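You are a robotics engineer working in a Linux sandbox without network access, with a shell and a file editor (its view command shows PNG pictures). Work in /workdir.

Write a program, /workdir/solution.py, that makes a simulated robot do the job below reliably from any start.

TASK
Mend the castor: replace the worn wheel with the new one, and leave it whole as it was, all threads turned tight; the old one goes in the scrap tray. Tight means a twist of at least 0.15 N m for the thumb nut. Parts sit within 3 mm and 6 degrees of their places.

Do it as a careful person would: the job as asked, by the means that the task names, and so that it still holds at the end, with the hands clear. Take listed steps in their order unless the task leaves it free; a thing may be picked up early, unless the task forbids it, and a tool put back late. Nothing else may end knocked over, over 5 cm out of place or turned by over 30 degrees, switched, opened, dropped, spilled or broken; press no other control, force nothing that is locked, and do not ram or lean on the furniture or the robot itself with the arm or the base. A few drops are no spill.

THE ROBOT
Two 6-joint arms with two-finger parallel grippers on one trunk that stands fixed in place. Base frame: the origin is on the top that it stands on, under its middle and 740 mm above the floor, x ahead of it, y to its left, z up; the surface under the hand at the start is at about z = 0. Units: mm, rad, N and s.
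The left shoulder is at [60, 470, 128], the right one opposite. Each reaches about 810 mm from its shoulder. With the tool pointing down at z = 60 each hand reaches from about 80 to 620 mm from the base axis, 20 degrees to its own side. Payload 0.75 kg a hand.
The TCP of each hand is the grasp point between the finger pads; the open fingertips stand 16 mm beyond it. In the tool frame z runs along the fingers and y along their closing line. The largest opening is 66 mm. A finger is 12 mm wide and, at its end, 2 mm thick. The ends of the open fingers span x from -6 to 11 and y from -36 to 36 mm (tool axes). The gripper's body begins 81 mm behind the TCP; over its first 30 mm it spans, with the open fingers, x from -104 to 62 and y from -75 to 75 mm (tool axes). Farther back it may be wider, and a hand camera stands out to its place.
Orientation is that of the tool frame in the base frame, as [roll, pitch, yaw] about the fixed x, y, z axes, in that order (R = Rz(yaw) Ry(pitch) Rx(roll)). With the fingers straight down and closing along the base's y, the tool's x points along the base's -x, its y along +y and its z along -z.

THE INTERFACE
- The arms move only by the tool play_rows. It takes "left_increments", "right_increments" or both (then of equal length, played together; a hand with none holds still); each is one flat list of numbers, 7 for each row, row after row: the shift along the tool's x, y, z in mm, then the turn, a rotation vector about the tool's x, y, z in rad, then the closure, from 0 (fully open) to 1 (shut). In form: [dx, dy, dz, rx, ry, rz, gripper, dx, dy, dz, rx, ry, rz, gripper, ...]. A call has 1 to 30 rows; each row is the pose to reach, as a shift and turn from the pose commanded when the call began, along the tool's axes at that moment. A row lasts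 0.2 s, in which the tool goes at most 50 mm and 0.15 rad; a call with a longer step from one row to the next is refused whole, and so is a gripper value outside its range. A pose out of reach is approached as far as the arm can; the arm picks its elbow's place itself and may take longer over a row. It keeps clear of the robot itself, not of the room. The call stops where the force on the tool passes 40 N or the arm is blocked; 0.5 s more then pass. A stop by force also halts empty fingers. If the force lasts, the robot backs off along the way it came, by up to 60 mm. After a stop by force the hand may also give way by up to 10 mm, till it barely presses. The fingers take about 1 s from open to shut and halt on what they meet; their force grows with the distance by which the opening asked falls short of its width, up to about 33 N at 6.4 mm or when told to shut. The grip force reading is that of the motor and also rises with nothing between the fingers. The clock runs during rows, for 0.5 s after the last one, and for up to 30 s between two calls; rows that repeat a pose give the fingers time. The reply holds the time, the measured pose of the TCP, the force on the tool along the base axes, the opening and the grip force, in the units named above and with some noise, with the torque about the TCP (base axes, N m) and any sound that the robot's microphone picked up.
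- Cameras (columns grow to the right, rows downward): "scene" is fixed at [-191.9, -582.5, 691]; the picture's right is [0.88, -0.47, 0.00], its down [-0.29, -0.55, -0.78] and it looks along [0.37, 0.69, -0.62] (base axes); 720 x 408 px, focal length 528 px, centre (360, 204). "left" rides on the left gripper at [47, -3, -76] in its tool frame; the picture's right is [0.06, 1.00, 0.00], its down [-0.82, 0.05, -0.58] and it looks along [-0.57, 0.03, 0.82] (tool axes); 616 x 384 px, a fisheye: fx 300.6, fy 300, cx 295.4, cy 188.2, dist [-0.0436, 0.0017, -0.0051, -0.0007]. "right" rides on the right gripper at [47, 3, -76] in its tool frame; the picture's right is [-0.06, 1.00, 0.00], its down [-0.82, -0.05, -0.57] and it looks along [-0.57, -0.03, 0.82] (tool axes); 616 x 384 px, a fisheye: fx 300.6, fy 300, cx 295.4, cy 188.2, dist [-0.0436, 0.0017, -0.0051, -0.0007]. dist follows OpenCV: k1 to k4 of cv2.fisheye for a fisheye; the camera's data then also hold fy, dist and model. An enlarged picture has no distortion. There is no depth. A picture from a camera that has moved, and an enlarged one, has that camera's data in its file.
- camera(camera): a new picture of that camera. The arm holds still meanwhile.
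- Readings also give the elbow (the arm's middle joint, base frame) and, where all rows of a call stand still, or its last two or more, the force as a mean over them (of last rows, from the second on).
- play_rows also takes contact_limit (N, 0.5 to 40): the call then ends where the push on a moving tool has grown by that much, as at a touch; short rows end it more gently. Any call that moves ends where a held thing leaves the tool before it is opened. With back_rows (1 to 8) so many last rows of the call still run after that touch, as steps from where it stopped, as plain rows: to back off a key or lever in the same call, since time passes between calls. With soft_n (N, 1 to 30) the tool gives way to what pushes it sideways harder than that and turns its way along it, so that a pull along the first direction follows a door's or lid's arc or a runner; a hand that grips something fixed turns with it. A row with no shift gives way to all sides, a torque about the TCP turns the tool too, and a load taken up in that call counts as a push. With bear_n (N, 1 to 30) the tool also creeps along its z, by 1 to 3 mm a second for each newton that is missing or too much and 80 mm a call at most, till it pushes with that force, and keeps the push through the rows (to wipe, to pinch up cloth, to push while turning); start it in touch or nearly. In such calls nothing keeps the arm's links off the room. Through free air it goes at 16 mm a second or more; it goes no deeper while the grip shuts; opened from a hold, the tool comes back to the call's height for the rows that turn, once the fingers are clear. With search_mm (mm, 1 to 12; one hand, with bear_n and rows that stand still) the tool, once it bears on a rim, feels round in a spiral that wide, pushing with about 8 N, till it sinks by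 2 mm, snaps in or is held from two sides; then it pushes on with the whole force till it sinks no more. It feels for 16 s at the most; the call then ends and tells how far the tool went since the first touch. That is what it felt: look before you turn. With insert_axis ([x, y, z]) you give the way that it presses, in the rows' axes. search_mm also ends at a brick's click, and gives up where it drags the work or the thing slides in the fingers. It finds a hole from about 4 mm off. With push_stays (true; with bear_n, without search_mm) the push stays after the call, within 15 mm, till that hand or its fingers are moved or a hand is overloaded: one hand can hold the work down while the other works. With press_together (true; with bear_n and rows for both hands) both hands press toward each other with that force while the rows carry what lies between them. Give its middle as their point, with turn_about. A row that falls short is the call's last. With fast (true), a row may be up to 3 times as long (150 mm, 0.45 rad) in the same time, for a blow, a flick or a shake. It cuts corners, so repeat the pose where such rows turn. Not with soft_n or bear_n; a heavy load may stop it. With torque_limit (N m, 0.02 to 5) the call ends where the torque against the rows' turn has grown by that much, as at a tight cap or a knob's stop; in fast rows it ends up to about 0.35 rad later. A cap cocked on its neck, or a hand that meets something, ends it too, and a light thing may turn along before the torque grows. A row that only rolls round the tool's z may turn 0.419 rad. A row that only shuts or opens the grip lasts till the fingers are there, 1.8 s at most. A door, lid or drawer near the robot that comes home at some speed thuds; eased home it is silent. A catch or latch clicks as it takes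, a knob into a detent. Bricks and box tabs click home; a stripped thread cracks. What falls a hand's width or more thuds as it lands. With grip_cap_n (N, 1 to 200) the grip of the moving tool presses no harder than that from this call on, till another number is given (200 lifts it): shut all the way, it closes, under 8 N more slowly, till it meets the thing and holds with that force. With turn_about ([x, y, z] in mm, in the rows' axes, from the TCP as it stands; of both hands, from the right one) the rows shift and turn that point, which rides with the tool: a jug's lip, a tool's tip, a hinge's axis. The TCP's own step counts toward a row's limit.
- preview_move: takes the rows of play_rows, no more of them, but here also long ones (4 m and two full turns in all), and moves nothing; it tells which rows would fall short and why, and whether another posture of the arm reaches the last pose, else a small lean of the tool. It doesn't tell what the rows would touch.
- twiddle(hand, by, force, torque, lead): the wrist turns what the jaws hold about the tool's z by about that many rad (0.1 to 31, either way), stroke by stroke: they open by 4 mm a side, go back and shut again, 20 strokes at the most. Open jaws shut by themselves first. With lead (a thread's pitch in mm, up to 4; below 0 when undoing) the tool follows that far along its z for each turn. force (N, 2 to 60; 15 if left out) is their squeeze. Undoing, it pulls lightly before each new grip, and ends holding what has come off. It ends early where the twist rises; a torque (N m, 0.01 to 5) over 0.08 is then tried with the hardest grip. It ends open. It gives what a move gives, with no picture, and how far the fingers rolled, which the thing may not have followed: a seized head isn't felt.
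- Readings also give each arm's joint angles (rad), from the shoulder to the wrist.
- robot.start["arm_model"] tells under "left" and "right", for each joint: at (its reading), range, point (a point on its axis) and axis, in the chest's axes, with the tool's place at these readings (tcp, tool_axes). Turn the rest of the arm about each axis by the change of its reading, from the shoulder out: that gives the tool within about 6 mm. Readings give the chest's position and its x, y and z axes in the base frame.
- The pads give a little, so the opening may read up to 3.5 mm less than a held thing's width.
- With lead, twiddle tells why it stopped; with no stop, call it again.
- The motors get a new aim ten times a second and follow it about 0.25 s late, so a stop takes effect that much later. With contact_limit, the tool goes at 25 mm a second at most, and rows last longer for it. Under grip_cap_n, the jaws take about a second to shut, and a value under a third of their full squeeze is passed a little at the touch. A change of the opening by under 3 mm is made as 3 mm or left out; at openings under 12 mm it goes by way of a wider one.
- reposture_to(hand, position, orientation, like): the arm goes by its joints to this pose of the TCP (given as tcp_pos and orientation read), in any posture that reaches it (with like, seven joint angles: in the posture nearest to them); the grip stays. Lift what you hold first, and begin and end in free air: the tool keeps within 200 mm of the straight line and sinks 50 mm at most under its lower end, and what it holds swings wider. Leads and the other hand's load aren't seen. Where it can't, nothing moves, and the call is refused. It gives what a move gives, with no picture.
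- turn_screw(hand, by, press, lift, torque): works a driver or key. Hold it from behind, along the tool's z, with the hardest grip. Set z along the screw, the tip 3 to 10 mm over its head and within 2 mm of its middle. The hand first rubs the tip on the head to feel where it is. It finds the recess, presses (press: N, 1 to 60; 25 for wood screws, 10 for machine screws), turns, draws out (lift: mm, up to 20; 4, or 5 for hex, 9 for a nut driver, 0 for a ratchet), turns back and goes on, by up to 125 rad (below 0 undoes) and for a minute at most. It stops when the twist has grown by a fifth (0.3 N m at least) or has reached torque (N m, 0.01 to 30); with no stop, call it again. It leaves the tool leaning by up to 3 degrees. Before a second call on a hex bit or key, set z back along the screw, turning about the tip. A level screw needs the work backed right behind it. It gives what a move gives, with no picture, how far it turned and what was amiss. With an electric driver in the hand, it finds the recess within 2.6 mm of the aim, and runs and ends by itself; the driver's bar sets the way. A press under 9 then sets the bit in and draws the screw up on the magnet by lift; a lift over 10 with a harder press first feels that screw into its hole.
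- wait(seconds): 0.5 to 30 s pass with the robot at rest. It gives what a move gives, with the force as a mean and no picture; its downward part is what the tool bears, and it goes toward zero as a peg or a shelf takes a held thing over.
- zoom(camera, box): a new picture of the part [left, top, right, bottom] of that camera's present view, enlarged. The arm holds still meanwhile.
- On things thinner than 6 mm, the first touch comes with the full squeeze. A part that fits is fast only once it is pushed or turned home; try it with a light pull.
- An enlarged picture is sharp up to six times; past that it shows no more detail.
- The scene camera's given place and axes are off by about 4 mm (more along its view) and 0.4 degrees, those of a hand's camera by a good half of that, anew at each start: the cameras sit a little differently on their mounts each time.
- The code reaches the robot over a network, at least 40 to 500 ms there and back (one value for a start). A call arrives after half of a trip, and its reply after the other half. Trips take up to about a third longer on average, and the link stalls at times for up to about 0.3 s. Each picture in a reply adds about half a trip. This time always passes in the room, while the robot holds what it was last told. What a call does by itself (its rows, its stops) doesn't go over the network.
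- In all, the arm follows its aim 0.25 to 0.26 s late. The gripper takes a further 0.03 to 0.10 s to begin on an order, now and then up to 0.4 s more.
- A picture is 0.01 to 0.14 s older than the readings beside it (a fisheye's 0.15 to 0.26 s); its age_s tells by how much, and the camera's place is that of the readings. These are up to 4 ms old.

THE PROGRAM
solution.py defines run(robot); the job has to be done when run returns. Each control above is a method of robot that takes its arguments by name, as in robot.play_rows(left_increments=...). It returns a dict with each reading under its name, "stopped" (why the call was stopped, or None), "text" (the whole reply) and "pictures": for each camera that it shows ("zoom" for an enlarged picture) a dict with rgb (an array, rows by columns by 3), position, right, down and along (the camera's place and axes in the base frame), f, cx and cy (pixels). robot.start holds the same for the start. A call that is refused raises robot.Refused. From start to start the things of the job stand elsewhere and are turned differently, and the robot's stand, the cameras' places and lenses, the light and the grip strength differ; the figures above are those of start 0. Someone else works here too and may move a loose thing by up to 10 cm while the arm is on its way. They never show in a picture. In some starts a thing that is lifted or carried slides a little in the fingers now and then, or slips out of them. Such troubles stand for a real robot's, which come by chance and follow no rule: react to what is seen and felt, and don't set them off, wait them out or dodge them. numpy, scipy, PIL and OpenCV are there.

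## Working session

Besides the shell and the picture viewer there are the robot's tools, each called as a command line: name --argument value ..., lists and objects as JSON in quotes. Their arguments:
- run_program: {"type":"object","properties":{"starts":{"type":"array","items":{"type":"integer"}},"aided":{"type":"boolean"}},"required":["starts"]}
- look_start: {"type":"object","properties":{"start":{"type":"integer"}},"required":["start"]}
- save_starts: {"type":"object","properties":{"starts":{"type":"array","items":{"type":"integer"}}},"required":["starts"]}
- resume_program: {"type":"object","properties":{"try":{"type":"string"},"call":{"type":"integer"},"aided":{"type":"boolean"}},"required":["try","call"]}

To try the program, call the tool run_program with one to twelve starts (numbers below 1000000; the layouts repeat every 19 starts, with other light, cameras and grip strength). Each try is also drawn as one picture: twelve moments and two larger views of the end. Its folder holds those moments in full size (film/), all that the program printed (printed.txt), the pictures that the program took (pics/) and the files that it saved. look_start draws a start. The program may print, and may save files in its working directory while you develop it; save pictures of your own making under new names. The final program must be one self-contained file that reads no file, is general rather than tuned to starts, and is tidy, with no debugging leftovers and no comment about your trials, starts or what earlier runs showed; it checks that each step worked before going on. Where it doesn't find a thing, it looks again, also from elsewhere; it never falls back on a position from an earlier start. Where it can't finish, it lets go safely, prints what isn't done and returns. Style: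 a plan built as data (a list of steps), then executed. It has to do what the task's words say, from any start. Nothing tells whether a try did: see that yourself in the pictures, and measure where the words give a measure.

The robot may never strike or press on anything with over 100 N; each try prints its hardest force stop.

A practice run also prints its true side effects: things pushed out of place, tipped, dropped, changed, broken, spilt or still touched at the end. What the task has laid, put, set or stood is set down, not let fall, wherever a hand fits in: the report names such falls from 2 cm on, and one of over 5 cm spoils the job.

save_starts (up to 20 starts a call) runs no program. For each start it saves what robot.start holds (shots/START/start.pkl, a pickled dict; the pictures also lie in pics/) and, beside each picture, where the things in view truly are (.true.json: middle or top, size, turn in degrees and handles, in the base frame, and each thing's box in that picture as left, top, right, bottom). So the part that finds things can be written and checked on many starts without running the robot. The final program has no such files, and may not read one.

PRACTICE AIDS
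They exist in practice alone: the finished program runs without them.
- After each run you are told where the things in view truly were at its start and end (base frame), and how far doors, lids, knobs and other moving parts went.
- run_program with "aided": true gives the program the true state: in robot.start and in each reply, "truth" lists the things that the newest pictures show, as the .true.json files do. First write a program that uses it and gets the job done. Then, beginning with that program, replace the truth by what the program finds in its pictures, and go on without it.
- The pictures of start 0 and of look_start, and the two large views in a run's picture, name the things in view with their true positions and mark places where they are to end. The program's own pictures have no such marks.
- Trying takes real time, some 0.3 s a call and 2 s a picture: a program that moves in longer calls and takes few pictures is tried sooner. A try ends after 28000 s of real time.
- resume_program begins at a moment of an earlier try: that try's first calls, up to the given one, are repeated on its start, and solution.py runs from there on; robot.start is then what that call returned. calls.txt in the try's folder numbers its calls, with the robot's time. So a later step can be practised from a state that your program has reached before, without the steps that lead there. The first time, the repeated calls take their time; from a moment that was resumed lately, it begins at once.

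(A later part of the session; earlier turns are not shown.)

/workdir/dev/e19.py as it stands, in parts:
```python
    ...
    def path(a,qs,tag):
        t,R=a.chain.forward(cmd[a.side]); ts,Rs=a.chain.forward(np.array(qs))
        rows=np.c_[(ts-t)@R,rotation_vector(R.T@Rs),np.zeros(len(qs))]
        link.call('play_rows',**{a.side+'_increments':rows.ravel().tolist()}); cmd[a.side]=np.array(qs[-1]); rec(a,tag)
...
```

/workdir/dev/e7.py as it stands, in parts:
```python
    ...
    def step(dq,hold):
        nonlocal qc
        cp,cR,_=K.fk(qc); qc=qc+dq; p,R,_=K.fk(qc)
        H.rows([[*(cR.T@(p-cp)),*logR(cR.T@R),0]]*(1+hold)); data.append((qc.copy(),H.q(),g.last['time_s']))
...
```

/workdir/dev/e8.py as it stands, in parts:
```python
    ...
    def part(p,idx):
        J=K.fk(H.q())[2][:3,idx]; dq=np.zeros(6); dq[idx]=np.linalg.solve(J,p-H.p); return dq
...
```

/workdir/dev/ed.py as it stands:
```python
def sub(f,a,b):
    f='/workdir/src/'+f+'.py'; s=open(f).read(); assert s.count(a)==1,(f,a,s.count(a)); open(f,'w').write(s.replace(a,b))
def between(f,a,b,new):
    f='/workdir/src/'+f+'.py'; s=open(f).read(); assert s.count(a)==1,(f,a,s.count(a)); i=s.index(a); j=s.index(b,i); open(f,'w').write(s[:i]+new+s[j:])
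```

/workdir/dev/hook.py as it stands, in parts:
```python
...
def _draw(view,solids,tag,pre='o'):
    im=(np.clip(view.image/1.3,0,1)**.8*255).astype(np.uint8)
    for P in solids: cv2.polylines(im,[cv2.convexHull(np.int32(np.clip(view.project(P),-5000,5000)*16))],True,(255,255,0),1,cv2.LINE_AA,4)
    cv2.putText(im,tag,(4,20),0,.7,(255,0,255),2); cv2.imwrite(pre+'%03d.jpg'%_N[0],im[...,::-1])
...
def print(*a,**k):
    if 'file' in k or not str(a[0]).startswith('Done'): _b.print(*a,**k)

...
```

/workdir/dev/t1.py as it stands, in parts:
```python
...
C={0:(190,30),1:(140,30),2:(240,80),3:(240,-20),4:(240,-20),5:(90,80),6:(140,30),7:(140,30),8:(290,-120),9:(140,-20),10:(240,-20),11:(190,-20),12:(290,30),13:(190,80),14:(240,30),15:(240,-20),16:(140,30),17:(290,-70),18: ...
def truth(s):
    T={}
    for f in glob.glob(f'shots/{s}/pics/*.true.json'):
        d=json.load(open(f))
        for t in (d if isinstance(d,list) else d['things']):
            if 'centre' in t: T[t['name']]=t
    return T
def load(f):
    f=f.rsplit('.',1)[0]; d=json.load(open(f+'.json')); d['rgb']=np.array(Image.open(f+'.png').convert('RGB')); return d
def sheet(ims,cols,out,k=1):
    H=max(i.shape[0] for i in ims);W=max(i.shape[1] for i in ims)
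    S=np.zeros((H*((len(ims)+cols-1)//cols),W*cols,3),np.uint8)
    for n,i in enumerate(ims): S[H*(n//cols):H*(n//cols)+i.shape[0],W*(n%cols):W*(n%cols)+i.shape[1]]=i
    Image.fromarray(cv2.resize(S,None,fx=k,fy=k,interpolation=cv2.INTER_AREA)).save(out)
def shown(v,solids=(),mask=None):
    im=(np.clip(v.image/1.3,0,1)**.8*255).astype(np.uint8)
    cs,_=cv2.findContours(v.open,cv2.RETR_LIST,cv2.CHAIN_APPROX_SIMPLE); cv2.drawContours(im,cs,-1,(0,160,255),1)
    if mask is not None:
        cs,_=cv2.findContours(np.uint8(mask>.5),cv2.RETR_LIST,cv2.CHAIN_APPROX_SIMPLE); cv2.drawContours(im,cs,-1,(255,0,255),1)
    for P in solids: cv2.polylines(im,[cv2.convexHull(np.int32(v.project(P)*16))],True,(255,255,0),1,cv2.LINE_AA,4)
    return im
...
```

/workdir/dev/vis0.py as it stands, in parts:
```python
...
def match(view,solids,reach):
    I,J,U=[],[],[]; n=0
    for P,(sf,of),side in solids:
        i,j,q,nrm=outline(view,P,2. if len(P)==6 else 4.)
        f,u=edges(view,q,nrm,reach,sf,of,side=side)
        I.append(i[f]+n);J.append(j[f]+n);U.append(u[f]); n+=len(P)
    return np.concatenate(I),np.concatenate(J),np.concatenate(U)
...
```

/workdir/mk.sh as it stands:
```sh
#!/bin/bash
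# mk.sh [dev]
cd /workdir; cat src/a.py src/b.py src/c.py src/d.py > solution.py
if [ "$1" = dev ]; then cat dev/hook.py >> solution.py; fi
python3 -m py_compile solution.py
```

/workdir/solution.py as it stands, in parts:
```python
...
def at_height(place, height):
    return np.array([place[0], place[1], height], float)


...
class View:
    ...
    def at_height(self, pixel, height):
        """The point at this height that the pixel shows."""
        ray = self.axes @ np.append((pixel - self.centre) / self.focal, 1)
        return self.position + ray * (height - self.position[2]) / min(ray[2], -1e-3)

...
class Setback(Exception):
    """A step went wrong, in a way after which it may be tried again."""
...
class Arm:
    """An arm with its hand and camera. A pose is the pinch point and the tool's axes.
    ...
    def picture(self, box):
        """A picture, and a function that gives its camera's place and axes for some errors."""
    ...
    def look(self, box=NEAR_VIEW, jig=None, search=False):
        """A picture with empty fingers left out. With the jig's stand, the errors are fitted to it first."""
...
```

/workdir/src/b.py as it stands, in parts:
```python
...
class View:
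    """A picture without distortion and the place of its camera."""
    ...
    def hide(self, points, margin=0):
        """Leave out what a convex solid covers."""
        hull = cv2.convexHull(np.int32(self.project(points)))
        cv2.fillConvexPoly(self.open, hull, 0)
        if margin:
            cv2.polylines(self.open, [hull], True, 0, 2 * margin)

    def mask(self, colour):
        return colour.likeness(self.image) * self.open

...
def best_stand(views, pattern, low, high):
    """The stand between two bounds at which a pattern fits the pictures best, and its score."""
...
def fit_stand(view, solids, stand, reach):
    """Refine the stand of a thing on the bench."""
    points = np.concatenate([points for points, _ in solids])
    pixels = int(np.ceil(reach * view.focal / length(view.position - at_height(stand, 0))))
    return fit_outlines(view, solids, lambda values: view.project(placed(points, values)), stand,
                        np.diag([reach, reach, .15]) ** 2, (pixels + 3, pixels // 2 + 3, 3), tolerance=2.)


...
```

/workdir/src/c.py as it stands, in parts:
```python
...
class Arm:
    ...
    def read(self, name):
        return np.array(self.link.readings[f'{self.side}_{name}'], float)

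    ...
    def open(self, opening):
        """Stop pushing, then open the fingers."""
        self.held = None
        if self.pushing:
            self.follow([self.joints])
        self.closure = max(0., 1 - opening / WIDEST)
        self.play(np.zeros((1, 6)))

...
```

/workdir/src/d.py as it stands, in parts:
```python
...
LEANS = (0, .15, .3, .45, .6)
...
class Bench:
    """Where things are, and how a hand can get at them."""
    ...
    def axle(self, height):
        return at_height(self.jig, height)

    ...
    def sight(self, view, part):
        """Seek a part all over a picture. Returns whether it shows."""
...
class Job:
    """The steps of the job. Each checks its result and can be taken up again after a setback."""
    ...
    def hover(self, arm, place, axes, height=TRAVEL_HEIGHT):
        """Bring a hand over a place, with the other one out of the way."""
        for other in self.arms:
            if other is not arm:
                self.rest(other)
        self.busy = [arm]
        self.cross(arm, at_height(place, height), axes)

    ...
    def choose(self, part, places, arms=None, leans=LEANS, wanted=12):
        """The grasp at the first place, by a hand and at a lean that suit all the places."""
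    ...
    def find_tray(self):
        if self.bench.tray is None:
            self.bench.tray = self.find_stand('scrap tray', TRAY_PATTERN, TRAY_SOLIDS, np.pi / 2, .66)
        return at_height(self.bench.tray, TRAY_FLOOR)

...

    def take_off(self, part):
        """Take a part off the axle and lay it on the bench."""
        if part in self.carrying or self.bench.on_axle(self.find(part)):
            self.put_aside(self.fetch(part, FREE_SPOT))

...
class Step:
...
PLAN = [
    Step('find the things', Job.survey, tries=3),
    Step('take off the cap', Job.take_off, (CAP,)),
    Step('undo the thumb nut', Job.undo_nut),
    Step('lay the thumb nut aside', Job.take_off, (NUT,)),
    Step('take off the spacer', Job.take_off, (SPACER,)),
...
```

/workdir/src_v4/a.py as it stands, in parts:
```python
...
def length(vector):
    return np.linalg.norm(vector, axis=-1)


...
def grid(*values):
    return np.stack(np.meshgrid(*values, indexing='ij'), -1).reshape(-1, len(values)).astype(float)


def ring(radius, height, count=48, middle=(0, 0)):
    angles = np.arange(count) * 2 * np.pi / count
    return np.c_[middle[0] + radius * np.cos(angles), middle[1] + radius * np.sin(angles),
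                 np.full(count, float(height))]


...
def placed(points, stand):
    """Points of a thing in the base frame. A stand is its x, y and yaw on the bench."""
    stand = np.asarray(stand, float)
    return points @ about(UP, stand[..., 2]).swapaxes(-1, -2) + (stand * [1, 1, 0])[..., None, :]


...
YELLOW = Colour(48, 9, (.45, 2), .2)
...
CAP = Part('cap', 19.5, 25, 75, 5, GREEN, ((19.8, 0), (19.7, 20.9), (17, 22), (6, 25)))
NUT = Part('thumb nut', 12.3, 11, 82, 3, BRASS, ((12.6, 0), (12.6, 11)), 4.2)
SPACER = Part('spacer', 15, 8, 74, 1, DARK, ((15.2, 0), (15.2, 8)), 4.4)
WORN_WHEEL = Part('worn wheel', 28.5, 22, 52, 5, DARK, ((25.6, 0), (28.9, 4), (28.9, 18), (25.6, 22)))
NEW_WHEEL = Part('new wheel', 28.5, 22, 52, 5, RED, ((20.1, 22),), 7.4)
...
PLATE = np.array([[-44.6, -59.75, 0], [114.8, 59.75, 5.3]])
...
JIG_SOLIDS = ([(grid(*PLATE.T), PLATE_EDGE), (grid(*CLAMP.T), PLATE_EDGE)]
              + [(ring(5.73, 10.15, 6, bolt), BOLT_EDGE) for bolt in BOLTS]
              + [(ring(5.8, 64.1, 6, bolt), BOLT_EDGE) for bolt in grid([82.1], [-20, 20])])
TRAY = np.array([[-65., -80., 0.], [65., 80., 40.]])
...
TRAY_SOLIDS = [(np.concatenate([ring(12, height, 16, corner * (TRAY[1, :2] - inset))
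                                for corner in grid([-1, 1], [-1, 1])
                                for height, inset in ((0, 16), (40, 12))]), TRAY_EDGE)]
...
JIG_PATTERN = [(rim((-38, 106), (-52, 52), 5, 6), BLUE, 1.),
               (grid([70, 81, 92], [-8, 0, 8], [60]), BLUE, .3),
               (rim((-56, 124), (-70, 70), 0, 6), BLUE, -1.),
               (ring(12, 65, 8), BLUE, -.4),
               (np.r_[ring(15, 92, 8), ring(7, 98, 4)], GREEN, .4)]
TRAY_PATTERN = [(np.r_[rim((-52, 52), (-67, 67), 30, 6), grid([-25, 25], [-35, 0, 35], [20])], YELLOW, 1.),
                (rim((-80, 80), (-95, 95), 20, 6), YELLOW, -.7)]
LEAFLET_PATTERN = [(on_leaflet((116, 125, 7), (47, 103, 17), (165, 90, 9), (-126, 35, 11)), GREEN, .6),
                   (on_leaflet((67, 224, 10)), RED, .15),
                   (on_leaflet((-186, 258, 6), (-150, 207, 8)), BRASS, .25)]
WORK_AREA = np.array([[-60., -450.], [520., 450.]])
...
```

```bash
cd /workdir && python3 - <<'E'
import glob,re
# pull tests: rise of the hand against the true height of the nut
for f in sorted(glob.glob('runs/04[013]_start*/log.txt')):
    L=open(f).read().split('\n'); out=[]
    sec=False
    for i,l in enumerate(L):
        if l.startswith('====='): sec='undo' in l
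        if sec and re.match(r'\d+ \d+s [lr] glide ',l):
            z=float(re.search(r'\[(.*?)\]',l).group(1).split()[2]); 
            j=i
            while 'shut' not in L[j]: j-=1
            z0=float(re.search(r'\[(.*?)\]',L[j]).group(1).split()[2]); t=re.search(r'true\[\S+ \S+ (\S+)',l); F=re.search(r'F\[(.*?)\]',l).group(1).split()[2]; w=re.search(r' w(\S+)',l).group(1)
            out.append('%.1f(%s,F%s,w%s)'%(z-z0,t and t.group(1),F,w))
    print(f[5:17],' '.join(out))
E
```

```text
040_start119 11.0(None,F-5,w24.4)
040_start120 1.5(None,F-15,w23.8) 9.9(None,F-4,w23.8)
040_start121 10.0(None,F-5,w23.8)
040_start122 8.9(None,F-4,w23.8)
040_start123 8.5(None,F-2,w24.6)
040_start124 8.0(None,F-4,w23.8)
040_start125 7.2(None,F-4,w23.8)
040_start126 8.7(None,F-3,w24.8)
040_start127 8.9(None,F-5,w23.8)
040_start128 5.0(None,F-4,w24.1) 6.6(None,F-5,w23.8)
040_start129 8.7(None,F-4,w23.7)
040_start130 9.2(None,F-4,w24.0)
041_start131 7.4(None,F-4,w24.7)
041_start132 10.6(None,F-4,w23.9)
041_start133 7.8(None,F-4,w23.8)
041_start134 1.5(None,F-15,w24.5) 9.4(None,F-5,w24.5)
041_start135 11.3(None,F-4,w23.8)
041_start136 7.5(None,F-4,w23.8)
043_start205 8.9(None,F-3,w23.8)
043_start208 8.2(None,F-5,w23.9)
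```

save_starts --starts '[320,321,322,323,324,325,326,327,328,329,330,331,332,333,334,335,336,337,338,339]'

```text
shots/320: start.pkl, pics/000_scene.true.json, pics/000_right.true.json, pics/000_left.true.json
shots/321: start.pkl, pics/000_scene.true.json, pics/000_right.true.json, pics/000_left.true.json
shots/322: start.pkl, pics/000_scene.true.json, pics/000_right.true.json, pics/000_left.true.json
shots/323: start.pkl, pics/000_scene.true.json, pics/000_right.true.json, pics/000_left.true.json
shots/324: start.pkl, pics/000_scene.true.json, pics/000_right.true.json, pics/000_left.true.json
shots/325: start.pkl, pics/000_scene.true.json, pics/000_right.true.json, pics/000_left.true.json
shots/326: start.pkl, pics/000_scene.true.json, pics/000_right.true.json, pics/000_left.true.json
shots/327: start.pkl, pics/000_scene.true.json, pics/000_right.true.json, pics/000_left.true.json
shots/328: start.pkl, pics/000_scene.true.json, pics/000_right.true.json, pics/000_left.true.json
shots/329: start.pkl, pics/000_scene.true.json, pics/000_right.true.json, pics/000_left.true.json
shots/330: start.pkl, pics/000_scene.true.json, pics/000_right.true.json, pics/000_left.true.json
shots/331: start.pkl, pics/000_scene.true.json, pics/000_right.true.json, pics/000_left.true.json
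shots/332: start.pkl, pics/000_scene.true.json, pics/000_right.true.json, pics/000_left.true.json
shots/333: start.pkl, pics/000_scene.true.json, pics/000_right.true.json, pics/000_left.true.json
shots/334: start.pkl, pics/000_scene.true.json, pics/000_right.true.json, pics/000_left.true.json
shots/335: start.pkl, pics/000_scene.true.json, pics/000_right.true.json, pics/000_left.true.json
shots/336: start.pkl, pics/000_scene.true.json, pics/000_right.true.json, pics/000_left.true.json
shots/337: start.pkl, pics/000_scene.true.json, pics/000_right.true.json, pics/000_left.true.json
shots/338: start.pkl, pics/000_scene.true.json, pics/000_right.true.json, pics/000_left.true.json
shots/339: start.pkl, pics/000_scene.true.json, pics/000_right.true.json, pics/000_left.true.json
```

save_starts --starts '[340,341,342,343,344,345,346,347,348,349,350,351,352,353,354,355,356,357,358,359]'

```text
shots/340: start.pkl, pics/000_scene.true.json, pics/000_right.true.json, pics/000_left.true.json
shots/341: start.pkl, pics/000_scene.true.json, pics/000_right.true.json, pics/000_left.true.json
shots/342: start.pkl, pics/000_scene.true.json, pics/000_right.true.json, pics/000_left.true.json
shots/343: start.pkl, pics/000_scene.true.json, pics/000_right.true.json, pics/000_left.true.json
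shots/344: start.pkl, pics/000_scene.true.json, pics/000_right.true.json, pics/000_left.true.json
shots/345: start.pkl, pics/000_scene.true.json, pics/000_right.true.json, pics/000_left.true.json
shots/346: start.pkl, pics/000_scene.true.json, pics/000_right.true.json, pics/000_left.true.json
shots/347: start.pkl, pics/000_scene.true.json, pics/000_right.true.json, pics/000_left.true.json
shots/348: start.pkl, pics/000_scene.true.json, pics/000_right.true.json, pics/000_left.true.json
shots/349: start.pkl, pics/000_scene.true.json, pics/000_right.true.json, pics/000_left.true.json
shots/350: start.pkl, pics/000_scene.true.json, pics/000_right.true.json, pics/000_left.true.json
shots/351: start.pkl, pics/000_scene.true.json, pics/000_right.true.json, pics/000_left.true.json
shots/352: start.pkl, pics/000_scene.true.json, pics/000_right.true.json, pics/000_left.true.json
shots/353: start.pkl, pics/000_scene.true.json, pics/000_right.true.json, pics/000_left.true.json
shots/354: start.pkl, pics/000_scene.true.json, pics/000_right.true.json, pics/000_left.true.json
shots/355: start.pkl, pics/000_scene.true.json, pics/000_right.true.json, pics/000_left.true.json
shots/356: start.pkl, pics/000_scene.true.json, pics/000_right.true.json, pics/000_left.true.json
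shots/357: start.pkl, pics/000_scene.true.json, pics/000_right.true.json, pics/000_left.true.json
shots/358: start.pkl, pics/000_scene.true.json, pics/000_right.true.json, pics/000_left.true.json
shots/359: start.pkl, pics/000_scene.true.json, pics/000_right.true.json, pics/000_left.true.json
```

save_starts --starts '[360,361,362,363,364,365,366,367,368,369,370,371,372,373,374,375,376,377,378,379]'

```text
shots/360: start.pkl, pics/000_scene.true.json, pics/000_right.true.json, pics/000_left.true.json
shots/361: start.pkl, pics/000_scene.true.json, pics/000_right.true.json, pics/000_left.true.json
shots/362: start.pkl, pics/000_scene.true.json, pics/000_right.true.json, pics/000_left.true.json
shots/363: start.pkl, pics/000_scene.true.json, pics/000_right.true.json, pics/000_left.true.json
shots/364: start.pkl, pics/000_scene.true.json, pics/000_right.true.json, pics/000_left.true.json
shots/365: start.pkl, pics/000_scene.true.json, pics/000_right.true.json, pics/000_left.true.json
shots/366: start.pkl, pics/000_scene.true.json, pics/000_right.true.json, pics/000_left.true.json
shots/367: start.pkl, pics/000_scene.true.json, pics/000_right.true.json, pics/000_left.true.json
shots/368: start.pkl, pics/000_scene.true.json, pics/000_right.true.json, pics/000_left.true.json
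shots/369: start.pkl, pics/000_scene.true.json, pics/000_right.true.json, pics/000_left.true.json
shots/370: start.pkl, pics/000_scene.true.json, pics/000_right.true.json, pics/000_left.true.json
shots/371: start.pkl, pics/000_scene.true.json, pics/000_right.true.json, pics/000_left.true.json
shots/372: start.pkl, pics/000_scene.true.json, pics/000_right.true.json, pics/000_left.true.json
shots/373: start.pkl, pics/000_scene.true.json, pics/000_right.true.json, pics/000_left.true.json
shots/374: start.pkl, pics/000_scene.true.json, pics/000_right.true.json, pics/000_left.true.json
shots/375: start.pkl, pics/000_scene.true.json, pics/000_right.true.json, pics/000_left.true.json
shots/376: start.pkl, pics/000_scene.true.json, pics/000_right.true.json, pics/000_left.true.json
shots/377: start.pkl, pics/000_scene.true.json, pics/000_right.true.json, pics/000_left.true.json
shots/378: start.pkl, pics/000_scene.true.json, pics/000_right.true.json, pics/000_left.true.json
shots/379: start.pkl, pics/000_scene.true.json, pics/000_right.true.json, pics/000_left.true.json
```

save_starts --starts '[380,381,382,383,384,385,386,387,388,389,390,391,392,393,394,395,396,397,398,399]'

```text
shots/380: start.pkl, pics/000_scene.true.json, pics/000_right.true.json, pics/000_left.true.json
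shots/381: start.pkl, pics/000_scene.true.json, pics/000_right.true.json, pics/000_left.true.json
shots/382: start.pkl, pics/000_scene.true.json, pics/000_right.true.json, pics/000_left.true.json
shots/383: start.pkl, pics/000_scene.true.json, pics/000_right.true.json, pics/000_left.true.json
shots/384: start.pkl, pics/000_scene.true.json, pics/000_right.true.json, pics/000_left.true.json
shots/385: start.pkl, pics/000_scene.true.json, pics/000_right.true.json, pics/000_left.true.json
shots/386: start.pkl, pics/000_scene.true.json, pics/000_right.true.json, pics/000_left.true.json
shots/387: start.pkl, pics/000_scene.true.json, pics/000_right.true.json, pics/000_left.true.json
shots/388: start.pkl, pics/000_scene.true.json, pics/000_right.true.json, pics/000_left.true.json
shots/389: start.pkl, pics/000_scene.true.json, pics/000_right.true.json, pics/000_left.true.json
shots/390: start.pkl, pics/000_scene.true.json, pics/000_right.true.json, pics/000_left.true.json
shots/391: start.pkl, pics/000_scene.true.json, pics/000_right.true.json, pics/000_left.true.json
shots/392: start.pkl, pics/000_scene.true.json, pics/000_right.true.json, pics/000_left.true.json
shots/393: start.pkl, pics/000_scene.true.json, pics/000_right.true.json, pics/000_left.true.json
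shots/394: start.pkl, pics/000_scene.true.json, pics/000_right.true.json, pics/000_left.true.json
shots/395: start.pkl, pics/000_scene.true.json, pics/000_right.true.json, pics/000_left.true.json
shots/396: start.pkl, pics/000_scene.true.json, pics/000_right.true.json, pics/000_left.true.json
shots/397: start.pkl, pics/000_scene.true.json, pics/000_right.true.json, pics/000_left.true.json
shots/398: start.pkl, pics/000_scene.true.json, pics/000_right.true.json, pics/000_left.true.json
shots/399: start.pkl, pics/000_scene.true.json, pics/000_right.true.json, pics/000_left.true.json
```

```bash
cd /workdir && cat > dev/t9.py <<'E'
import sys,re,os
__name__='x'; exec(open('dev/t1.py').read())
def one(s):
    l=s%19; T=truth(l); c=np.array([*C[l],0.]); st=pickle.load(open(f'shots/{s}/start.pkl','rb')); P=st['pictures']['scene']
    v=View(P); flags=''
    j,sc=best_stand([v],JIG_PATTERN,[*WORK_AREA[0],-np.pi],[*WORK_AREA[1],np.pi]); ff=fit_stand(v,JIG_SOLIDS,j,12); o=ff.values-c
    if sc<1.15: flags+=' LOWJIG'
    if sc>1 and (length(o[:2])>25 or abs(o[2])>.06): flags+=' BADJIG'
    if length(o[:2])>40: o=o*0
    tr,sc2=best_stand([v],TRAY_PATTERN,[*WORK_AREA[0],-np.pi/2],[*WORK_AREA[1],np.pi/2]); g=fit_stand(v,TRAY_SOLIDS,tr,12); e=g.values-c-o+[0,240,0]
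    if sc2<.7: flags+=' lowtray'
    if sc2>.66 and length(e[:2])>10: flags+=' BADTRAY'
    L=T.get('leaflet',{'centre':[375,-41],'yaw':-81}); a=np.radians(L['yaw']+90); l0=np.array([L['centre'][0]-96.5*np.cos(a),L['centre'][1]-96.5*np.sin(a),a])
    b=Bench(); b.jig,b.tray,b.leaflet=c+o,c+o+[0,-240,0],l0+o; b.places={part: b.axle(part.seat) for part in (CAP, NUT, SPACER, WORN_WHEEL)}
    seen=b.sight(v,NEW_WHEEL); w=b.places[NEW_WHEEL][:2]-T['new wheel']['centre'][:2]-o[:2] if seen else None
    if seen and length(w)>15: flags+=' BADWHEEL'
    v.hide(placed(np.r_[grid(*PLATE.T), ring(30, 105)], c+o)); v.hide(placed(grid(*TRAY.T), c+o+[0,-240,0]), margin=3)
    lf,sc3=best_stand([v],LEAFLET_PATTERN,[*(c[:2] + [90, -250]), -.7],[*(c[:2] + [330, 350]), .7]); el=(lf-l0-o)*[1,1,57]
    if sc3<.5: flags+=' lowleaf'
    if sc3>.42 and (length(el[:2])>20 or abs(el[2])>5): flags+=' BADLEAF'
    br=[int(np.percentile(st['pictures'][k]['rgb'].mean(-1),80)) for k in ('scene','left','right')]
    far=length(v.position-c)
    return flags,'%d L%d cam%s f%d far%d br%s jig %.2f %s tray %.2f %s leaf %.2f %s wheel %s%s'%(s,l,v.position.round().astype(int),v.focal,far,br,sc,((ff.values-c)*[1,1,57]).round().astype(int),sc2,e[:2].round().astype(int),sc3,el.round().astype(int),w if w is None else w.round(),flags),far,br
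R=[one(s) for s in range(300,400)]
pickle.dump(R,open('dev/t9.pkl','wb'))
for f,l,far,br in R:
    if f or far>1700: print(l)
B=np.array([r[3] for r in R]); print(np.percentile(B,[0,5,50,95,100],axis=0)); print([300+i for i in np.argsort(B[:,1:].min(1))[:4]],[300+i for i in np.argsort(-B[:,1:].max(1))[:4]]); print(sum('None' in r[1] for r in R),'wheel unseen')
E
time python3 dev/t9.py
```

```text
325 L2 cam[ -16   75 1011] f530 far1043 br[107, 104, 111] jig 1.66 [3 5 0] tray 1.00 [ 0 -2] leaf 0.44 [7 2 0] wheel [-2.  2.] lowleaf
333 L10 cam[-260  498  636] f501 far960 br[117, 127, 116] jig 1.35 [  9 -14  -1] tray 0.86 [-1 -5] leaf 0.51 [ 19 -15   0] wheel [-4.  5.] BADLEAF
335 L12 cam[-206 -158 1274] f560 far1380 br[102, 110, 123] jig 1.50 [-10   6   0] tray 1.00 [-2  1] leaf 0.42 [ 4  1 -2] wheel [ 1. -1.] lowleaf
338 L15 cam[ -336 -1046  1257] f560 far1721 br[93, 99, 117] jig 1.02 [ -4 -12  -1] tray 0.60 [-18 -40] leaf 0.46 [-1  3 -1] wheel None LOWJIG lowtray lowleaf
339 L16 cam[-29 -10 985] f529 far1000 br[98, 115, 131] jig 1.67 [ 2 -3  0] tray 1.00 [0 1] leaf 0.45 [ 2 -2  0] wheel [-0. -0.] lowleaf
345 L3 cam[-109  -98  947] f560 far1012 br[92, 102, 107] jig 1.56 [7 4 0] tray 1.00 [-1  0] leaf 0.48 [ 3 -1  1] wheel [-1.  0.] lowleaf
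346 L4 cam[-172 -167  994] f524 far1086 br[94, 102, 95] jig 1.57 [11 -3  0] tray 1.00 [-1  1] leaf 0.47 [-1  0  0] wheel [-1. -1.] lowleaf
348 L6 cam[-54 249 931] f473 far975 br[93, 115, 113] jig 1.63 [1 0 0] tray 1.00 [-1  3] leaf 0.38 [-3 -4  1] wheel [ 0. -1.] lowleaf
355 L13 cam[-372  386  760] f560 far993 br[109, 97, 114] jig 1.46 [ 9 -2  0] tray 1.00 [22  2] leaf 0.93 [1 0 0] wheel [-3.  1.] BADTRAY
367 L6 cam[-156  -48  947] f537 far995 br[108, 105, 158] jig 1.61 [7 5 0] tray 1.00 [-1  2] leaf 0.46 [3 0 0] wheel [-0. -0.] lowleaf
368 L7 cam[-336  472  669] f542 far932 br[125, 131, 143] jig 1.39 [-2  6  1] tray 0.75 [41 13] leaf 0.92 [ 3 -2  0] wheel [-0. -1.] BADTRAY
373 L12 cam[ -536 -1298   608] f560 far1677 br[87, 114, 115] jig 1.07 [11 19  0] tray 0.63 [ 11 -23] leaf 0.46 [15 19  1] wheel None LOWJIG lowtray lowleaf BADLEAF
378 L17 cam[  46 -503  939] f548 far1062 br[94, 106, 106] jig 1.56 [-4 10  0] tray 0.78 [13 25] leaf 0.84 [ 2  1 -1] wheel [-2. -0.] BADTRAY
383 L3 cam[-268  458 1122] f560 far1321 br[81, 94, 98] jig 1.48 [-15   8   0] tray 1.00 [-2  4] leaf 0.37 [ 2 -2 -1] wheel [-0. -1.] lowleaf
390 L10 cam[-148 -550  745] f537 far993 br[98, 95, 103] jig 1.49 [-3  4  0] tray 0.85 [-2 -3] leaf 0.46 [3 0 0] wheel [-0.  2.] lowleaf
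395 L15 cam[-41  88 925] f560 far972 br[95, 110, 99] jig 1.60 [ 6 -8  0] tray 1.00 [0 1] leaf 0.38 [ 3 -2  0] wheel [ 0. -0.] lowleaf
398 L18 cam[ -447 -1054  1297] f560 far1766 br[97, 99, 112] jig 1.16 [ 10 -19   0] tray 0.77 [-16 -37] leaf 0.53 [1 5 0] wheel [ 0. -2.] BADTRAY
[[ 80.    77.    83.  ]
 [ 86.95  89.95  95.  ]
 [ 99.   105.5  111.5 ]
 [121.05 129.1  139.05]
 [142.   153.   158.  ]]
[np.int64(308), np.int64(344), np.int64(399), np.int64(391)] [np.int64(367), np.int64(313), np.int64(368), np.int64(340)]
3 wheel unseen
real	1m47.950s
user	1m46.785s
sys	0m1.216s
```

```bash
cd /workdir && cat > dev/t10.py <<'E'
__name__='x'; exec(open('dev/t1.py').read())
ims=[]
for s in (355,368,378,398,338,373):
    l=s%19; c=np.array([*C[l],0.]); v=View(pickle.load(open(f'shots/{s}/start.pkl','rb'))['pictures']['scene'])
    tr,sc2=best_stand([v],TRAY_PATTERN,[*WORK_AREA[0],-np.pi/2],[*WORK_AREA[1],np.pi/2]); g=fit_stand(v,TRAY_SOLIDS,tr,12)
    print(s,tr-c+[0,240,0],g.values-c+[0,240,0],'%.2f'%g.support,truth(s).get('scrap tray',{}).get('centre'),c)
    im=shown(v,[placed(TRAY_SOLIDS[0][0],g.values)],v.mask(YELLOW)); cv2.putText(im,str(s),(5,30),0,1,(255,0,0),2); ims.append(im)
sheet(ims,2,'v/tray.png',.9)
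E
python3 dev/t10.py
```

```text
355 [22.36 -2.73  0.02] [31.2   0.32  0.01] 0.60 [190.0, -160.0, 20.0] [190.  80.   0.]
368 [28.   12.    0.42] [39.05 19.35  0.32] 0.51 [140.0, -210.0, 20.0] [140.  30.   0.]
378 [ 1.21 30.37 -1.46] [ 9.21 35.14 -1.32] 0.45 [290.0, -310.0, 20.0] [290. -70.   0.]
398 [  8.   -52.    -1.57] [ -6.1  -55.79  -1.56] 0.31 [240.0, -310.0, 20.0] [240. -70.   0.]
338 [ -9.6  -45.2    1.55] [-22.79 -52.01   1.54] 0.26 [240.0, -260.0, 20.0] [240. -20.   0.]
373 [ 26.   -10.67  -0.44] [22.15 -3.83 -0.5 ] 0.26 [290.0, -210.0, 20.0] [290.  30.   0.]
```

View /workdir/v/tray.png

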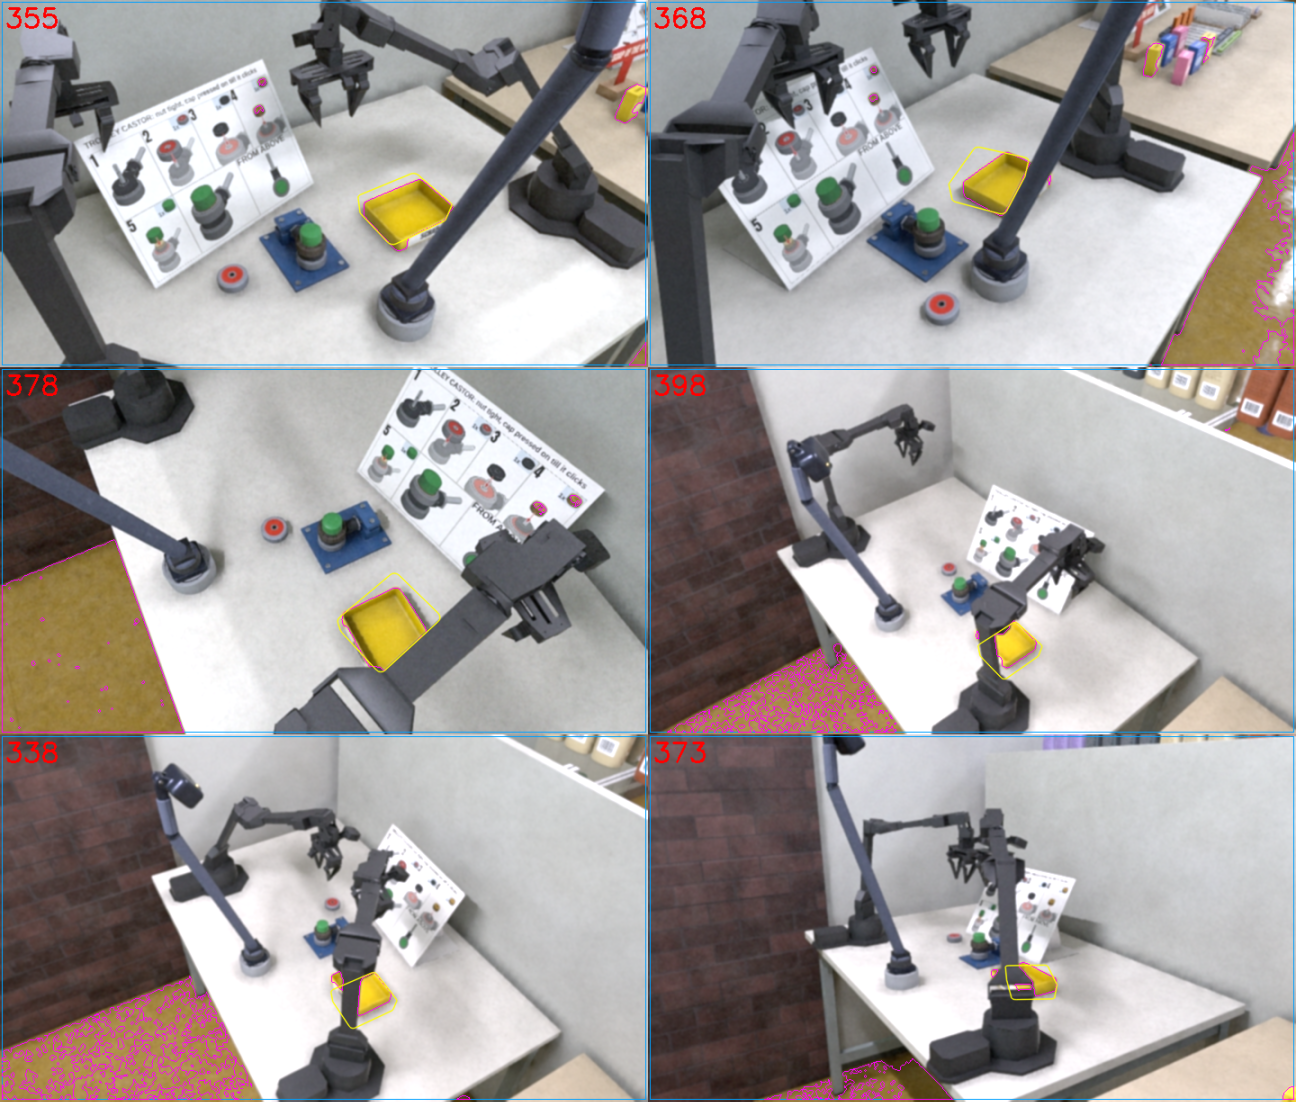

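```bash
cd /workdir && python3 - <<'E'
import sys; sys.path.insert(0,'dev')
from ed import *
sub('d','''    def take_off(self, part):
''','''    def measure_tray(self):
        """See from above just where the tray stands, as the robot may hide much of it from the side."""
        bench, above = self.bench, at_height(self.find_tray(), 200)
        grasp = self.choose(CAP, [above], leans=LEANS[2:], wanted=30)
        self.hover(grasp.arm, above, grasp.axes, above[2])
        view = grasp.arm.look(Arm.WIDE_VIEW)
        stand, score = best_stand([view], TRAY_PATTERN, [*(above[:2] - 96), -np.pi / 2], [*(above[:2] + 96), np.pi / 2])
        bench.tray = fit_stand(view, TRAY_SOLIDS, stand, 12).values if score > .66 else None
        if bench.tray is None:
            raise Setback('the scrap tray is not where it seemed to be')

    def take_off(self, part):
''')
sub('d',"""    Step('take off the cap',""","""    Step('see just where the scrap tray stands', Job.measure_tray, tries=3),
    Step('take off the cap',""")
E
cat > dev/exp_tray.py <<'E'

_ofs=fit_stand; _obs=best_stand
def best_stand(views,pattern,low,high):
    r=_obs(views,pattern,low,high)
    if pattern is TRAY_PATTERN or pattern is LEAFLET_PATTERN: print('  ','tray' if pattern is TRAY_PATTERN else 'leaf','%.2f'%r[1],end='')
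    return r
def fit_stand(view,solids,stand,reach):
    f=_ofs(view,solids,stand,reach); J=_J[0]
    if solids is TRAY_SOLIDS:
        print(' ->',((f.values-J.bench.jig+[0,240,0])*[1,1,57]).round(),'sup %.2f'%f.support,end=' ')
        _draw(view,[placed(TRAY_SOLIDS[0][0],f.values)],'%d'%_N[0],'t')
    return f
PLAN[:]=PLAN[:2]+PLAN[-1:]
E
./mk.sh dev && cat dev/exp_tray.py >> solution.py; awk 'length>120' src/d.py; tail -25 dev/hook.py
```

```text
            _draw(view,[placed(P,jig) for P,_ in JIG_SOLIDS]+[p+(t-PINCH)@ax.T for t in fingertips(self.opening)],'%d align %.2f'%(_N[0],sup),'a')
Arm.align=_align
_oat=attempt
def attempt(job,step):
    _say('=====',step.title,'real %.0f s'%(_time.time()-_t0)); ok=_oat(job,step); B=job.bench
    if step.action is Job.survey: _say('jig',B.jig,'tray',B.tray,'leaflet',B.leaflet,'new',B.places.get(NEW_WHEEL))
    _pickle.dump(_V,open('fits.pkl','wb'))
    return ok
_os=Setback.__init__
def _sinit(self,*a): _say('!!!!!',*a); _os(self,*a)
Setback.__init__=_sinit
_or=run
def run(robot):
    _or(robot); print('calls',_N[0],'robot time',_J[0].link.readings['time_s'],'real %.0f'%(_time.time()-_t0))
import builtins as _b
def print(*a,**k):
    if 'file' in k or not str(a[0]).startswith('Done'): _b.print(*a,**k)

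_osi=Bench.sight
def _sight(self,view,part):
    r=_osi(self,view,part)
    if r:
        l=self.lies[part]; _say('     sight',part.name,self.places[part]-self.axle(0),'top',np.array(l.top)); _draw(view,[l.outline+self.places[part]],'%d %s sighted'%(_N[0],part.name),'s')
    return r
Bench.sight=_sight
```

run_program --starts '[355,368,378,398,338,373,333,309,312,313,304,305]' --aided true

```text
start 355: the program ran to its end; ended at 50 s after 23 calls; force stops 0; side effects: none; picture: runs/049_start355/film.png
truly, at the start (base frame, mm): new wheel middle [230.0, 228.0, 11.0], turned -11.0 degrees; hub cap middle [190.0, 80.0, 87.0], turned -90.0 degrees; worn wheel middle [190.0, 80.0, 63.0], turned -90.0 degrees; scrap tray top [190.0, -160.0, 4.0], turned -90.0 degrees; leaflet middle [435.0, 183.0, 133.0], turned -75.0 degrees; scrap tray middle [190.0, -160.0, 20.0], turned -90.0 degrees
truly, at the end (base frame, mm): new wheel middle [230.0, 228.0, 11.0], turned -11.0 degrees; hub cap middle [190.0, 80.0, 87.0], turned -90.0 degrees; worn wheel middle [190.0, 80.0, 63.0], turned -90.0 degrees; scrap tray top [190.0, -160.0, 4.0], turned -90.0 degrees; leaflet middle [435.0, 183.0, 133.0], turned -75.0 degrees; scrap tray middle [190.0, -160.0, 20.0], turned -90.0 degrees
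   tray 1.00 -> [-0.  2. -0.] sup 0.72    leaf 0.96   tray 1.00 -> [ 2. -1.  0.] sup 0.96 calls 23 robot time 50.0 real 33

start 368: the program ran to its end; ended at 42 s after 22 calls; force stops 0; side effects: none; picture: runs/049_start368/film.png
truly, at the start (base frame, mm): new wheel middle [31.0, 116.0, 11.0], turned -52.0 degrees; hub cap middle [140.0, 30.0, 87.0], turned -90.0 degrees; worn wheel middle [140.0, 30.0, 63.0], turned -90.0 degrees; scrap tray top [140.0, -210.0, 4.0], turned -90.0 degrees; leaflet middle [383.0, 57.0, 133.0], turned -83.0 degrees; scrap tray middle [140.0, -210.0, 20.0], turned -90.0 degrees
truly, at the end (base frame, mm): new wheel middle [31.0, 116.0, 11.0], turned -52.0 degrees; hub cap middle [140.0, 30.0, 87.0], turned -90.0 degrees; worn wheel middle [140.0, 30.0, 63.0], turned -90.0 degrees; scrap tray top [140.0, -210.0, 4.0], turned -90.0 degrees; scrap tray middle [140.0, -210.0, 20.0], turned -90.0 degrees; leaflet middle [383.0, 57.0, 133.0], turned -83.0 degrees
   tray 0.75 -> [41. 13. 18.] sup 0.51    leaf 0.93   tray 1.00 -> [ 1. -0. -0.] sup 0.99 calls 22 robot time 41.7 real 33

start 378: the program ran to its end; ended at 58 s after 36 calls; force stops 0; side effects: none; picture: runs/049_start378/film.png
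truly, at the start (base frame, mm): new wheel middle [194.0, 10.0, 11.0], turned 54.0 degrees; hub cap middle [290.0, -70.0, 87.0], turned -90.0 degrees; worn wheel middle [290.0, -70.0, 63.0], turned -90.0 degrees; scrap tray top [290.0, -310.0, 4.0], turned -90.0 degrees; scrap tray middle [290.0, -310.0, 20.0], turned -90.0 degrees; leaflet middle [568.0, -113.0, 133.0], turned -77.0 degrees
truly, at the end (base frame, mm): new wheel middle [194.0, 10.0, 11.0], turned 54.0 degrees; hub cap middle [290.0, -70.0, 87.0], turned -90.0 degrees; worn wheel middle [290.0, -70.0, 63.0], turned -90.0 degrees; scrap tray top [290.0, -310.0, 4.0], turned -90.0 degrees; scrap tray middle [290.0, -310.0, 20.0], turned -90.0 degrees
   tray 0.21   tray 0.21   tray 0.21   tray 0.00   tray 0.23   tray 0.00   tray 0.00   tray 0.23   tray 0.16   tray 0.42   tray 0.86 -> [ 34. -28.   3.] sup 0.97    leaf 0.87   tray 1.00 -> [ 2.  0. -0.] sup 0.99 calls 36 robot time 58.0 real 45

start 398: the program ran to its end; ended at 39 s after 24 calls; force stops 0; side effects: none; picture: runs/049_start398/film.png
truly, at the start (base frame, mm): new wheel middle [293.0, 73.0, 11.0], turned -154.0 degrees; hub cap middle [240.0, -70.0, 87.0], turned -90.0 degrees; worn wheel middle [240.0, -70.0, 63.0], turned -90.0 degrees; scrap tray top [240.0, -310.0, 4.0], turned -90.0 degrees; scrap tray middle [240.0, -310.0, 20.0], turned -90.0 degrees; leaflet middle [516.0, -105.0, 133.0], turned -79.0 degrees
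truly, at the end (base frame, mm): new wheel middle [293.0, 73.0, 11.0], turned -154.0 degrees; hub cap middle [240.0, -70.0, 87.0], turned -90.0 degrees; worn wheel middle [240.0, -70.0, 63.0], turned -90.0 degrees; scrap tray top [240.0, -310.0, 4.0], turned -90.0 degrees; scrap tray middle [240.0, -310.0, 20.0], turned -90.0 degrees; leaflet middle [516.0, -105.0, 133.0], turned -79.0 degrees
   tray 0.75 -> [-2.  1.  0.] sup 0.62    leaf 0.72   tray 1.00 -> [-2.  3. -0.] sup 0.95 calls 24 robot time 38.6 real 32

start 338: the program ran to its end; ended at 40 s after 24 calls; force stops 0; side effects: none; picture: runs/049_start338/film.png
truly, at the start (base frame, mm): new wheel middle [364.0, 126.0, 11.0], turned 131.0 degrees; hub cap middle [240.0, -20.0, 87.0], turned -90.0 degrees; worn wheel middle [240.0, -20.0, 63.0], turned -90.0 degrees; scrap tray top [240.0, -260.0, 4.0], turned -90.0 degrees; scrap tray middle [240.0, -260.0, 20.0], turned -90.0 degrees; leaflet middle [551.0, -58.0, 133.0], turned -94.0 degrees
truly, at the end (base frame, mm): new wheel middle [364.0, 126.0, 11.0], turned 131.0 degrees; hub cap middle [240.0, -20.0, 87.0], turned -90.0 degrees; worn wheel middle [240.0, -20.0, 63.0], turned -90.0 degrees; scrap tray top [240.0, -260.0, 4.0], turned -90.0 degrees; scrap tray middle [240.0, -260.0, 20.0], turned -90.0 degrees
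   tray 0.76 -> [ -2. -18.   2.] sup 0.35    leaf 0.65   tray 1.00 -> [ 6. -2.  0.] sup 0.99 calls 24 robot time 39.6 real 35

start 373: the program ran to its end; ended at 47 s after 31 calls; force stops 0; side effects: none; picture: runs/049_start373/film.png
truly, at the start (base frame, mm): new wheel middle [325.0, 258.0, 11.0], turned 136.0 degrees; hub cap middle [290.0, 30.0, 87.0], turned -90.0 degrees; worn wheel middle [290.0, 30.0, 63.0], turned -90.0 degrees; scrap tray top [290.0, -210.0, 4.0], turned -90.0 degrees; leaflet middle [519.0, 115.0, 133.0], turned -86.0 degrees; scrap tray middle [290.0, -210.0, 20.0], turned -90.0 degrees
truly, at the end (base frame, mm): new wheel middle [325.0, 258.0, 11.0], turned 136.0 degrees; hub cap middle [290.0, 30.0, 87.0], turned -90.0 degrees; worn wheel middle [290.0, 30.0, 63.0], turned -90.0 degrees; scrap tray top [290.0, -210.0, 4.0], turned -90.0 degrees; scrap tray middle [290.0, -210.0, 20.0], turned -90.0 degrees
   tray 0.69 -> [39.  2.  2.] sup 0.04    leaf 0.64   tray 1.00 -> [ 0. -0.  0.] sup 0.95 calls 31 robot time 46.9 real 51

start 333: the program ran to its end; ended at 40 s after 22 calls; force stops 0; side effects: none; picture: runs/049_start333/film.png
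truly, at the start (base frame, mm): new wheel middle [196.0, 232.0, 11.0], turned -168.0 degrees; hub cap middle [240.0, -20.0, 87.0], turned -90.0 degrees; worn wheel middle [240.0, -20.0, 63.0], turned -90.0 degrees; scrap tray top [240.0, -260.0, 4.0], turned -90.0 degrees; scrap tray middle [240.0, -260.0, 20.0], turned -90.0 degrees; leaflet middle [561.0, -37.0, 133.0], turned -92.0 degrees
truly, at the end (base frame, mm): new wheel middle [196.0, 232.0, 11.0], turned -168.0 degrees; hub cap middle [240.0, -20.0, 87.0], turned -90.0 degrees; worn wheel middle [240.0, -20.0, 63.0], turned -90.0 degrees; scrap tray top [240.0, -260.0, 4.0], turned -90.0 degrees; scrap tray middle [240.0, -260.0, 20.0], turned -90.0 degrees
   tray 0.86 -> [-1. -5.  1.] sup 0.81    leaf 0.86   tray 1.00 -> [-3. -0. -0.] sup 0.87 calls 22 robot time 39.9 real 33

start 309: the program ran to its end; ended at 39 s after 23 calls; force stops 0; side effects: none; picture: runs/049_start309/film.png
truly, at the start (base frame, mm): new wheel middle [177.0, 293.0, 11.0], turned -165.0 degrees; hub cap middle [90.0, 80.0, 87.0], turned -90.0 degrees; worn wheel middle [90.0, 80.0, 63.0], turned -90.0 degrees; scrap tray top [90.0, -160.0, 4.0], turned -90.0 degrees
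truly, at the end (base frame, mm): new wheel middle [177.0, 293.0, 11.0], turned -165.0 degrees; hub cap middle [90.0, 80.0, 87.0], turned -90.0 degrees; worn wheel middle [90.0, 80.0, 63.0], turned -90.0 degrees; scrap tray top [90.0, -160.0, 4.0], turned -90.0 degrees; scrap tray middle [90.0, -160.0, 20.0], turned -90.0 degrees; leaflet middle [375.0, -41.0, 133.0], turned -81.0 degrees
   tray 1.00 -> [ 0. -1. -0.] sup 1.00    leaf 0.94   tray 1.00 -> [-1.  1. -0.] sup 1.01 calls 23 robot time 38.8 real 31

start 312: the program ran to its end; ended at 41 s after 24 calls; force stops 0; side effects: none; picture: runs/049_start312/film.png
truly, at the start (base frame, mm): new wheel middle [256.0, 67.0, 11.0], turned 143.0 degrees; hub cap middle [290.0, -120.0, 87.0], turned -90.0 degrees; worn wheel middle [290.0, -120.0, 63.0], turned -90.0 degrees; scrap tray top [290.0, -360.0, 4.0], turned -90.0 degrees; scrap tray middle [290.0, -360.0, 20.0], turned -90.0 degrees; leaflet middle [568.0, -109.0, 133.0], turned -86.0 degrees
truly, at the end (base frame, mm): new wheel middle [256.0, 67.0, 11.0], turned 143.0 degrees; hub cap middle [290.0, -120.0, 87.0], turned -90.0 degrees; worn wheel middle [290.0, -120.0, 63.0], turned -90.0 degrees; scrap tray top [290.0, -360.0, 4.0], turned -90.0 degrees; scrap tray middle [290.0, -360.0, 20.0], turned -90.0 degrees
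   tray 1.00 -> [1. 1. 0.] sup 1.00    leaf 0.94   tray 0.99 -> [2. 1. 0.] sup 0.99 calls 24 robot time 40.8 real 29

start 313: the program ran to its end; ended at 47 s after 22 calls; force stops 0; side effects: none; picture: runs/049_start313/film.png
truly, at the start (base frame, mm): new wheel middle [128.0, 192.0, 11.0], turned 171.0 degrees; hub cap middle [140.0, -20.0, 87.0], turned -90.0 degrees; worn wheel middle [140.0, -20.0, 63.0], turned -90.0 degrees; scrap tray top [140.0, -260.0, 4.0], turned -90.0 degrees; leaflet middle [388.0, -58.0, 133.0], turned -83.0 degrees; scrap tray middle [140.0, -260.0, 20.0], turned -90.0 degrees
truly, at the end (base frame, mm): new wheel middle [128.0, 192.0, 11.0], turned 171.0 degrees; hub cap middle [140.0, -20.0, 87.0], turned -90.0 degrees; worn wheel middle [140.0, -20.0, 63.0], turned -90.0 degrees; scrap tray top [140.0, -260.0, 4.0], turned -90.0 degrees; scrap tray middle [140.0, -260.0, 20.0], turned -90.0 degrees; leaflet middle [388.0, -58.0, 133.0], turned -83.0 degrees
   tray 0.87 -> [ 1. -0. -0.] sup 0.86    leaf 0.96   tray 1.00 -> [-2. -1. -0.] sup 0.98 calls 22 robot time 46.6 real 35

start 304: the program ran to its end; ended at 40 s after 22 calls; force stops 0; side effects: none; picture: runs/049_start304/film.png
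truly, at the start (base frame, mm): new wheel middle [163.0, 166.0, 11.0], turned 142.0 degrees; hub cap middle [190.0, 30.0, 87.0], turned -90.0 degrees; worn wheel middle [190.0, 30.0, 63.0], turned -90.0 degrees; scrap tray top [190.0, -210.0, 4.0], turned -90.0 degrees; leaflet middle [426.0, 137.0, 133.0], turned -84.0 degrees; scrap tray middle [190.0, -210.0, 20.0], turned -90.0 degrees
truly, at the end (base frame, mm): new wheel middle [163.0, 166.0, 11.0], turned 142.0 degrees; hub cap middle [190.0, 30.0, 87.0], turned -90.0 degrees; worn wheel middle [190.0, 30.0, 63.0], turned -90.0 degrees; scrap tray top [190.0, -210.0, 4.0], turned -90.0 degrees; scrap tray middle [190.0, -210.0, 20.0], turned -90.0 degrees; leaflet middle [426.0, 137.0, 133.0], turned -84.0 degrees
   tray 1.00 -> [-1.  1.  0.] sup 0.80    leaf 0.89   tray 1.00 -> [ 8.  1. -0.] sup 0.95 calls 22 robot time 39.8 real 33

start 305: the program ran to its end; ended at 49 s after 22 calls; force stops 0; side effects: none; picture: runs/049_start305/film.png
truly, at the start (base frame, mm): new wheel middle [190.0, 199.0, 11.0], turned 28.0 degrees; hub cap middle [140.0, 30.0, 87.0], turned -90.0 degrees; worn wheel middle [140.0, 30.0, 63.0], turned -90.0 degrees; scrap tray top [140.0, -210.0, 4.0], turned -90.0 degrees; leaflet middle [404.0, -36.0, 133.0], turned -93.0 degrees; scrap tray middle [140.0, -210.0, 20.0], turned -90.0 degrees
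truly, at the end (base frame, mm): new wheel middle [190.0, 199.0, 11.0], turned 28.0 degrees; hub cap middle [140.0, 30.0, 87.0], turned -90.0 degrees; worn wheel middle [140.0, 30.0, 63.0], turned -90.0 degrees; scrap tray top [140.0, -210.0, 4.0], turned -90.0 degrees; scrap tray middle [140.0, -210.0, 20.0], turned -90.0 degrees; leaflet middle [404.0, -36.0, 133.0], turned -93.0 degrees
   tray 1.00 -> [-0.  0.  0.] sup 1.00    leaf 0.82   tray 1.00 -> [-0.  2. -0.] sup 0.99 calls 22 robot time 49.2 real 36
```

```bash
cd /workdir && cat > dev/exp_blind.py <<'E'

_ov=View.__init__
def _vinit(self,picture):
    if picture['position'][2]>420: picture=dict(picture,rgb=np.full_like(picture['rgb'],100))
    _ov(self,picture)
View.__init__=_vinit
_oat2=attempt
def attempt(job,step):
    ok=_oat2(job,step); B=job.bench
    if step.action in (Job.survey,Job.measure_tray) and ok: print('jig',(B.jig*[1,1,57]).round(),'tray',(B.tray*[1,1,57]).round(),'leaflet',(B.leaflet+[96.5*np.cos(B.leaflet[2]),96.5*np.sin(B.leaflet[2]),0])*[1,1,57],'new',B.places[NEW_WHEEL].round(),[a.errors[12:].round() for a in job.working])
    return ok
E
./mk.sh dev && cat dev/exp_blind.py >> solution.py; python3 -m py_compile solution.py
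```

```text
(no output)
```

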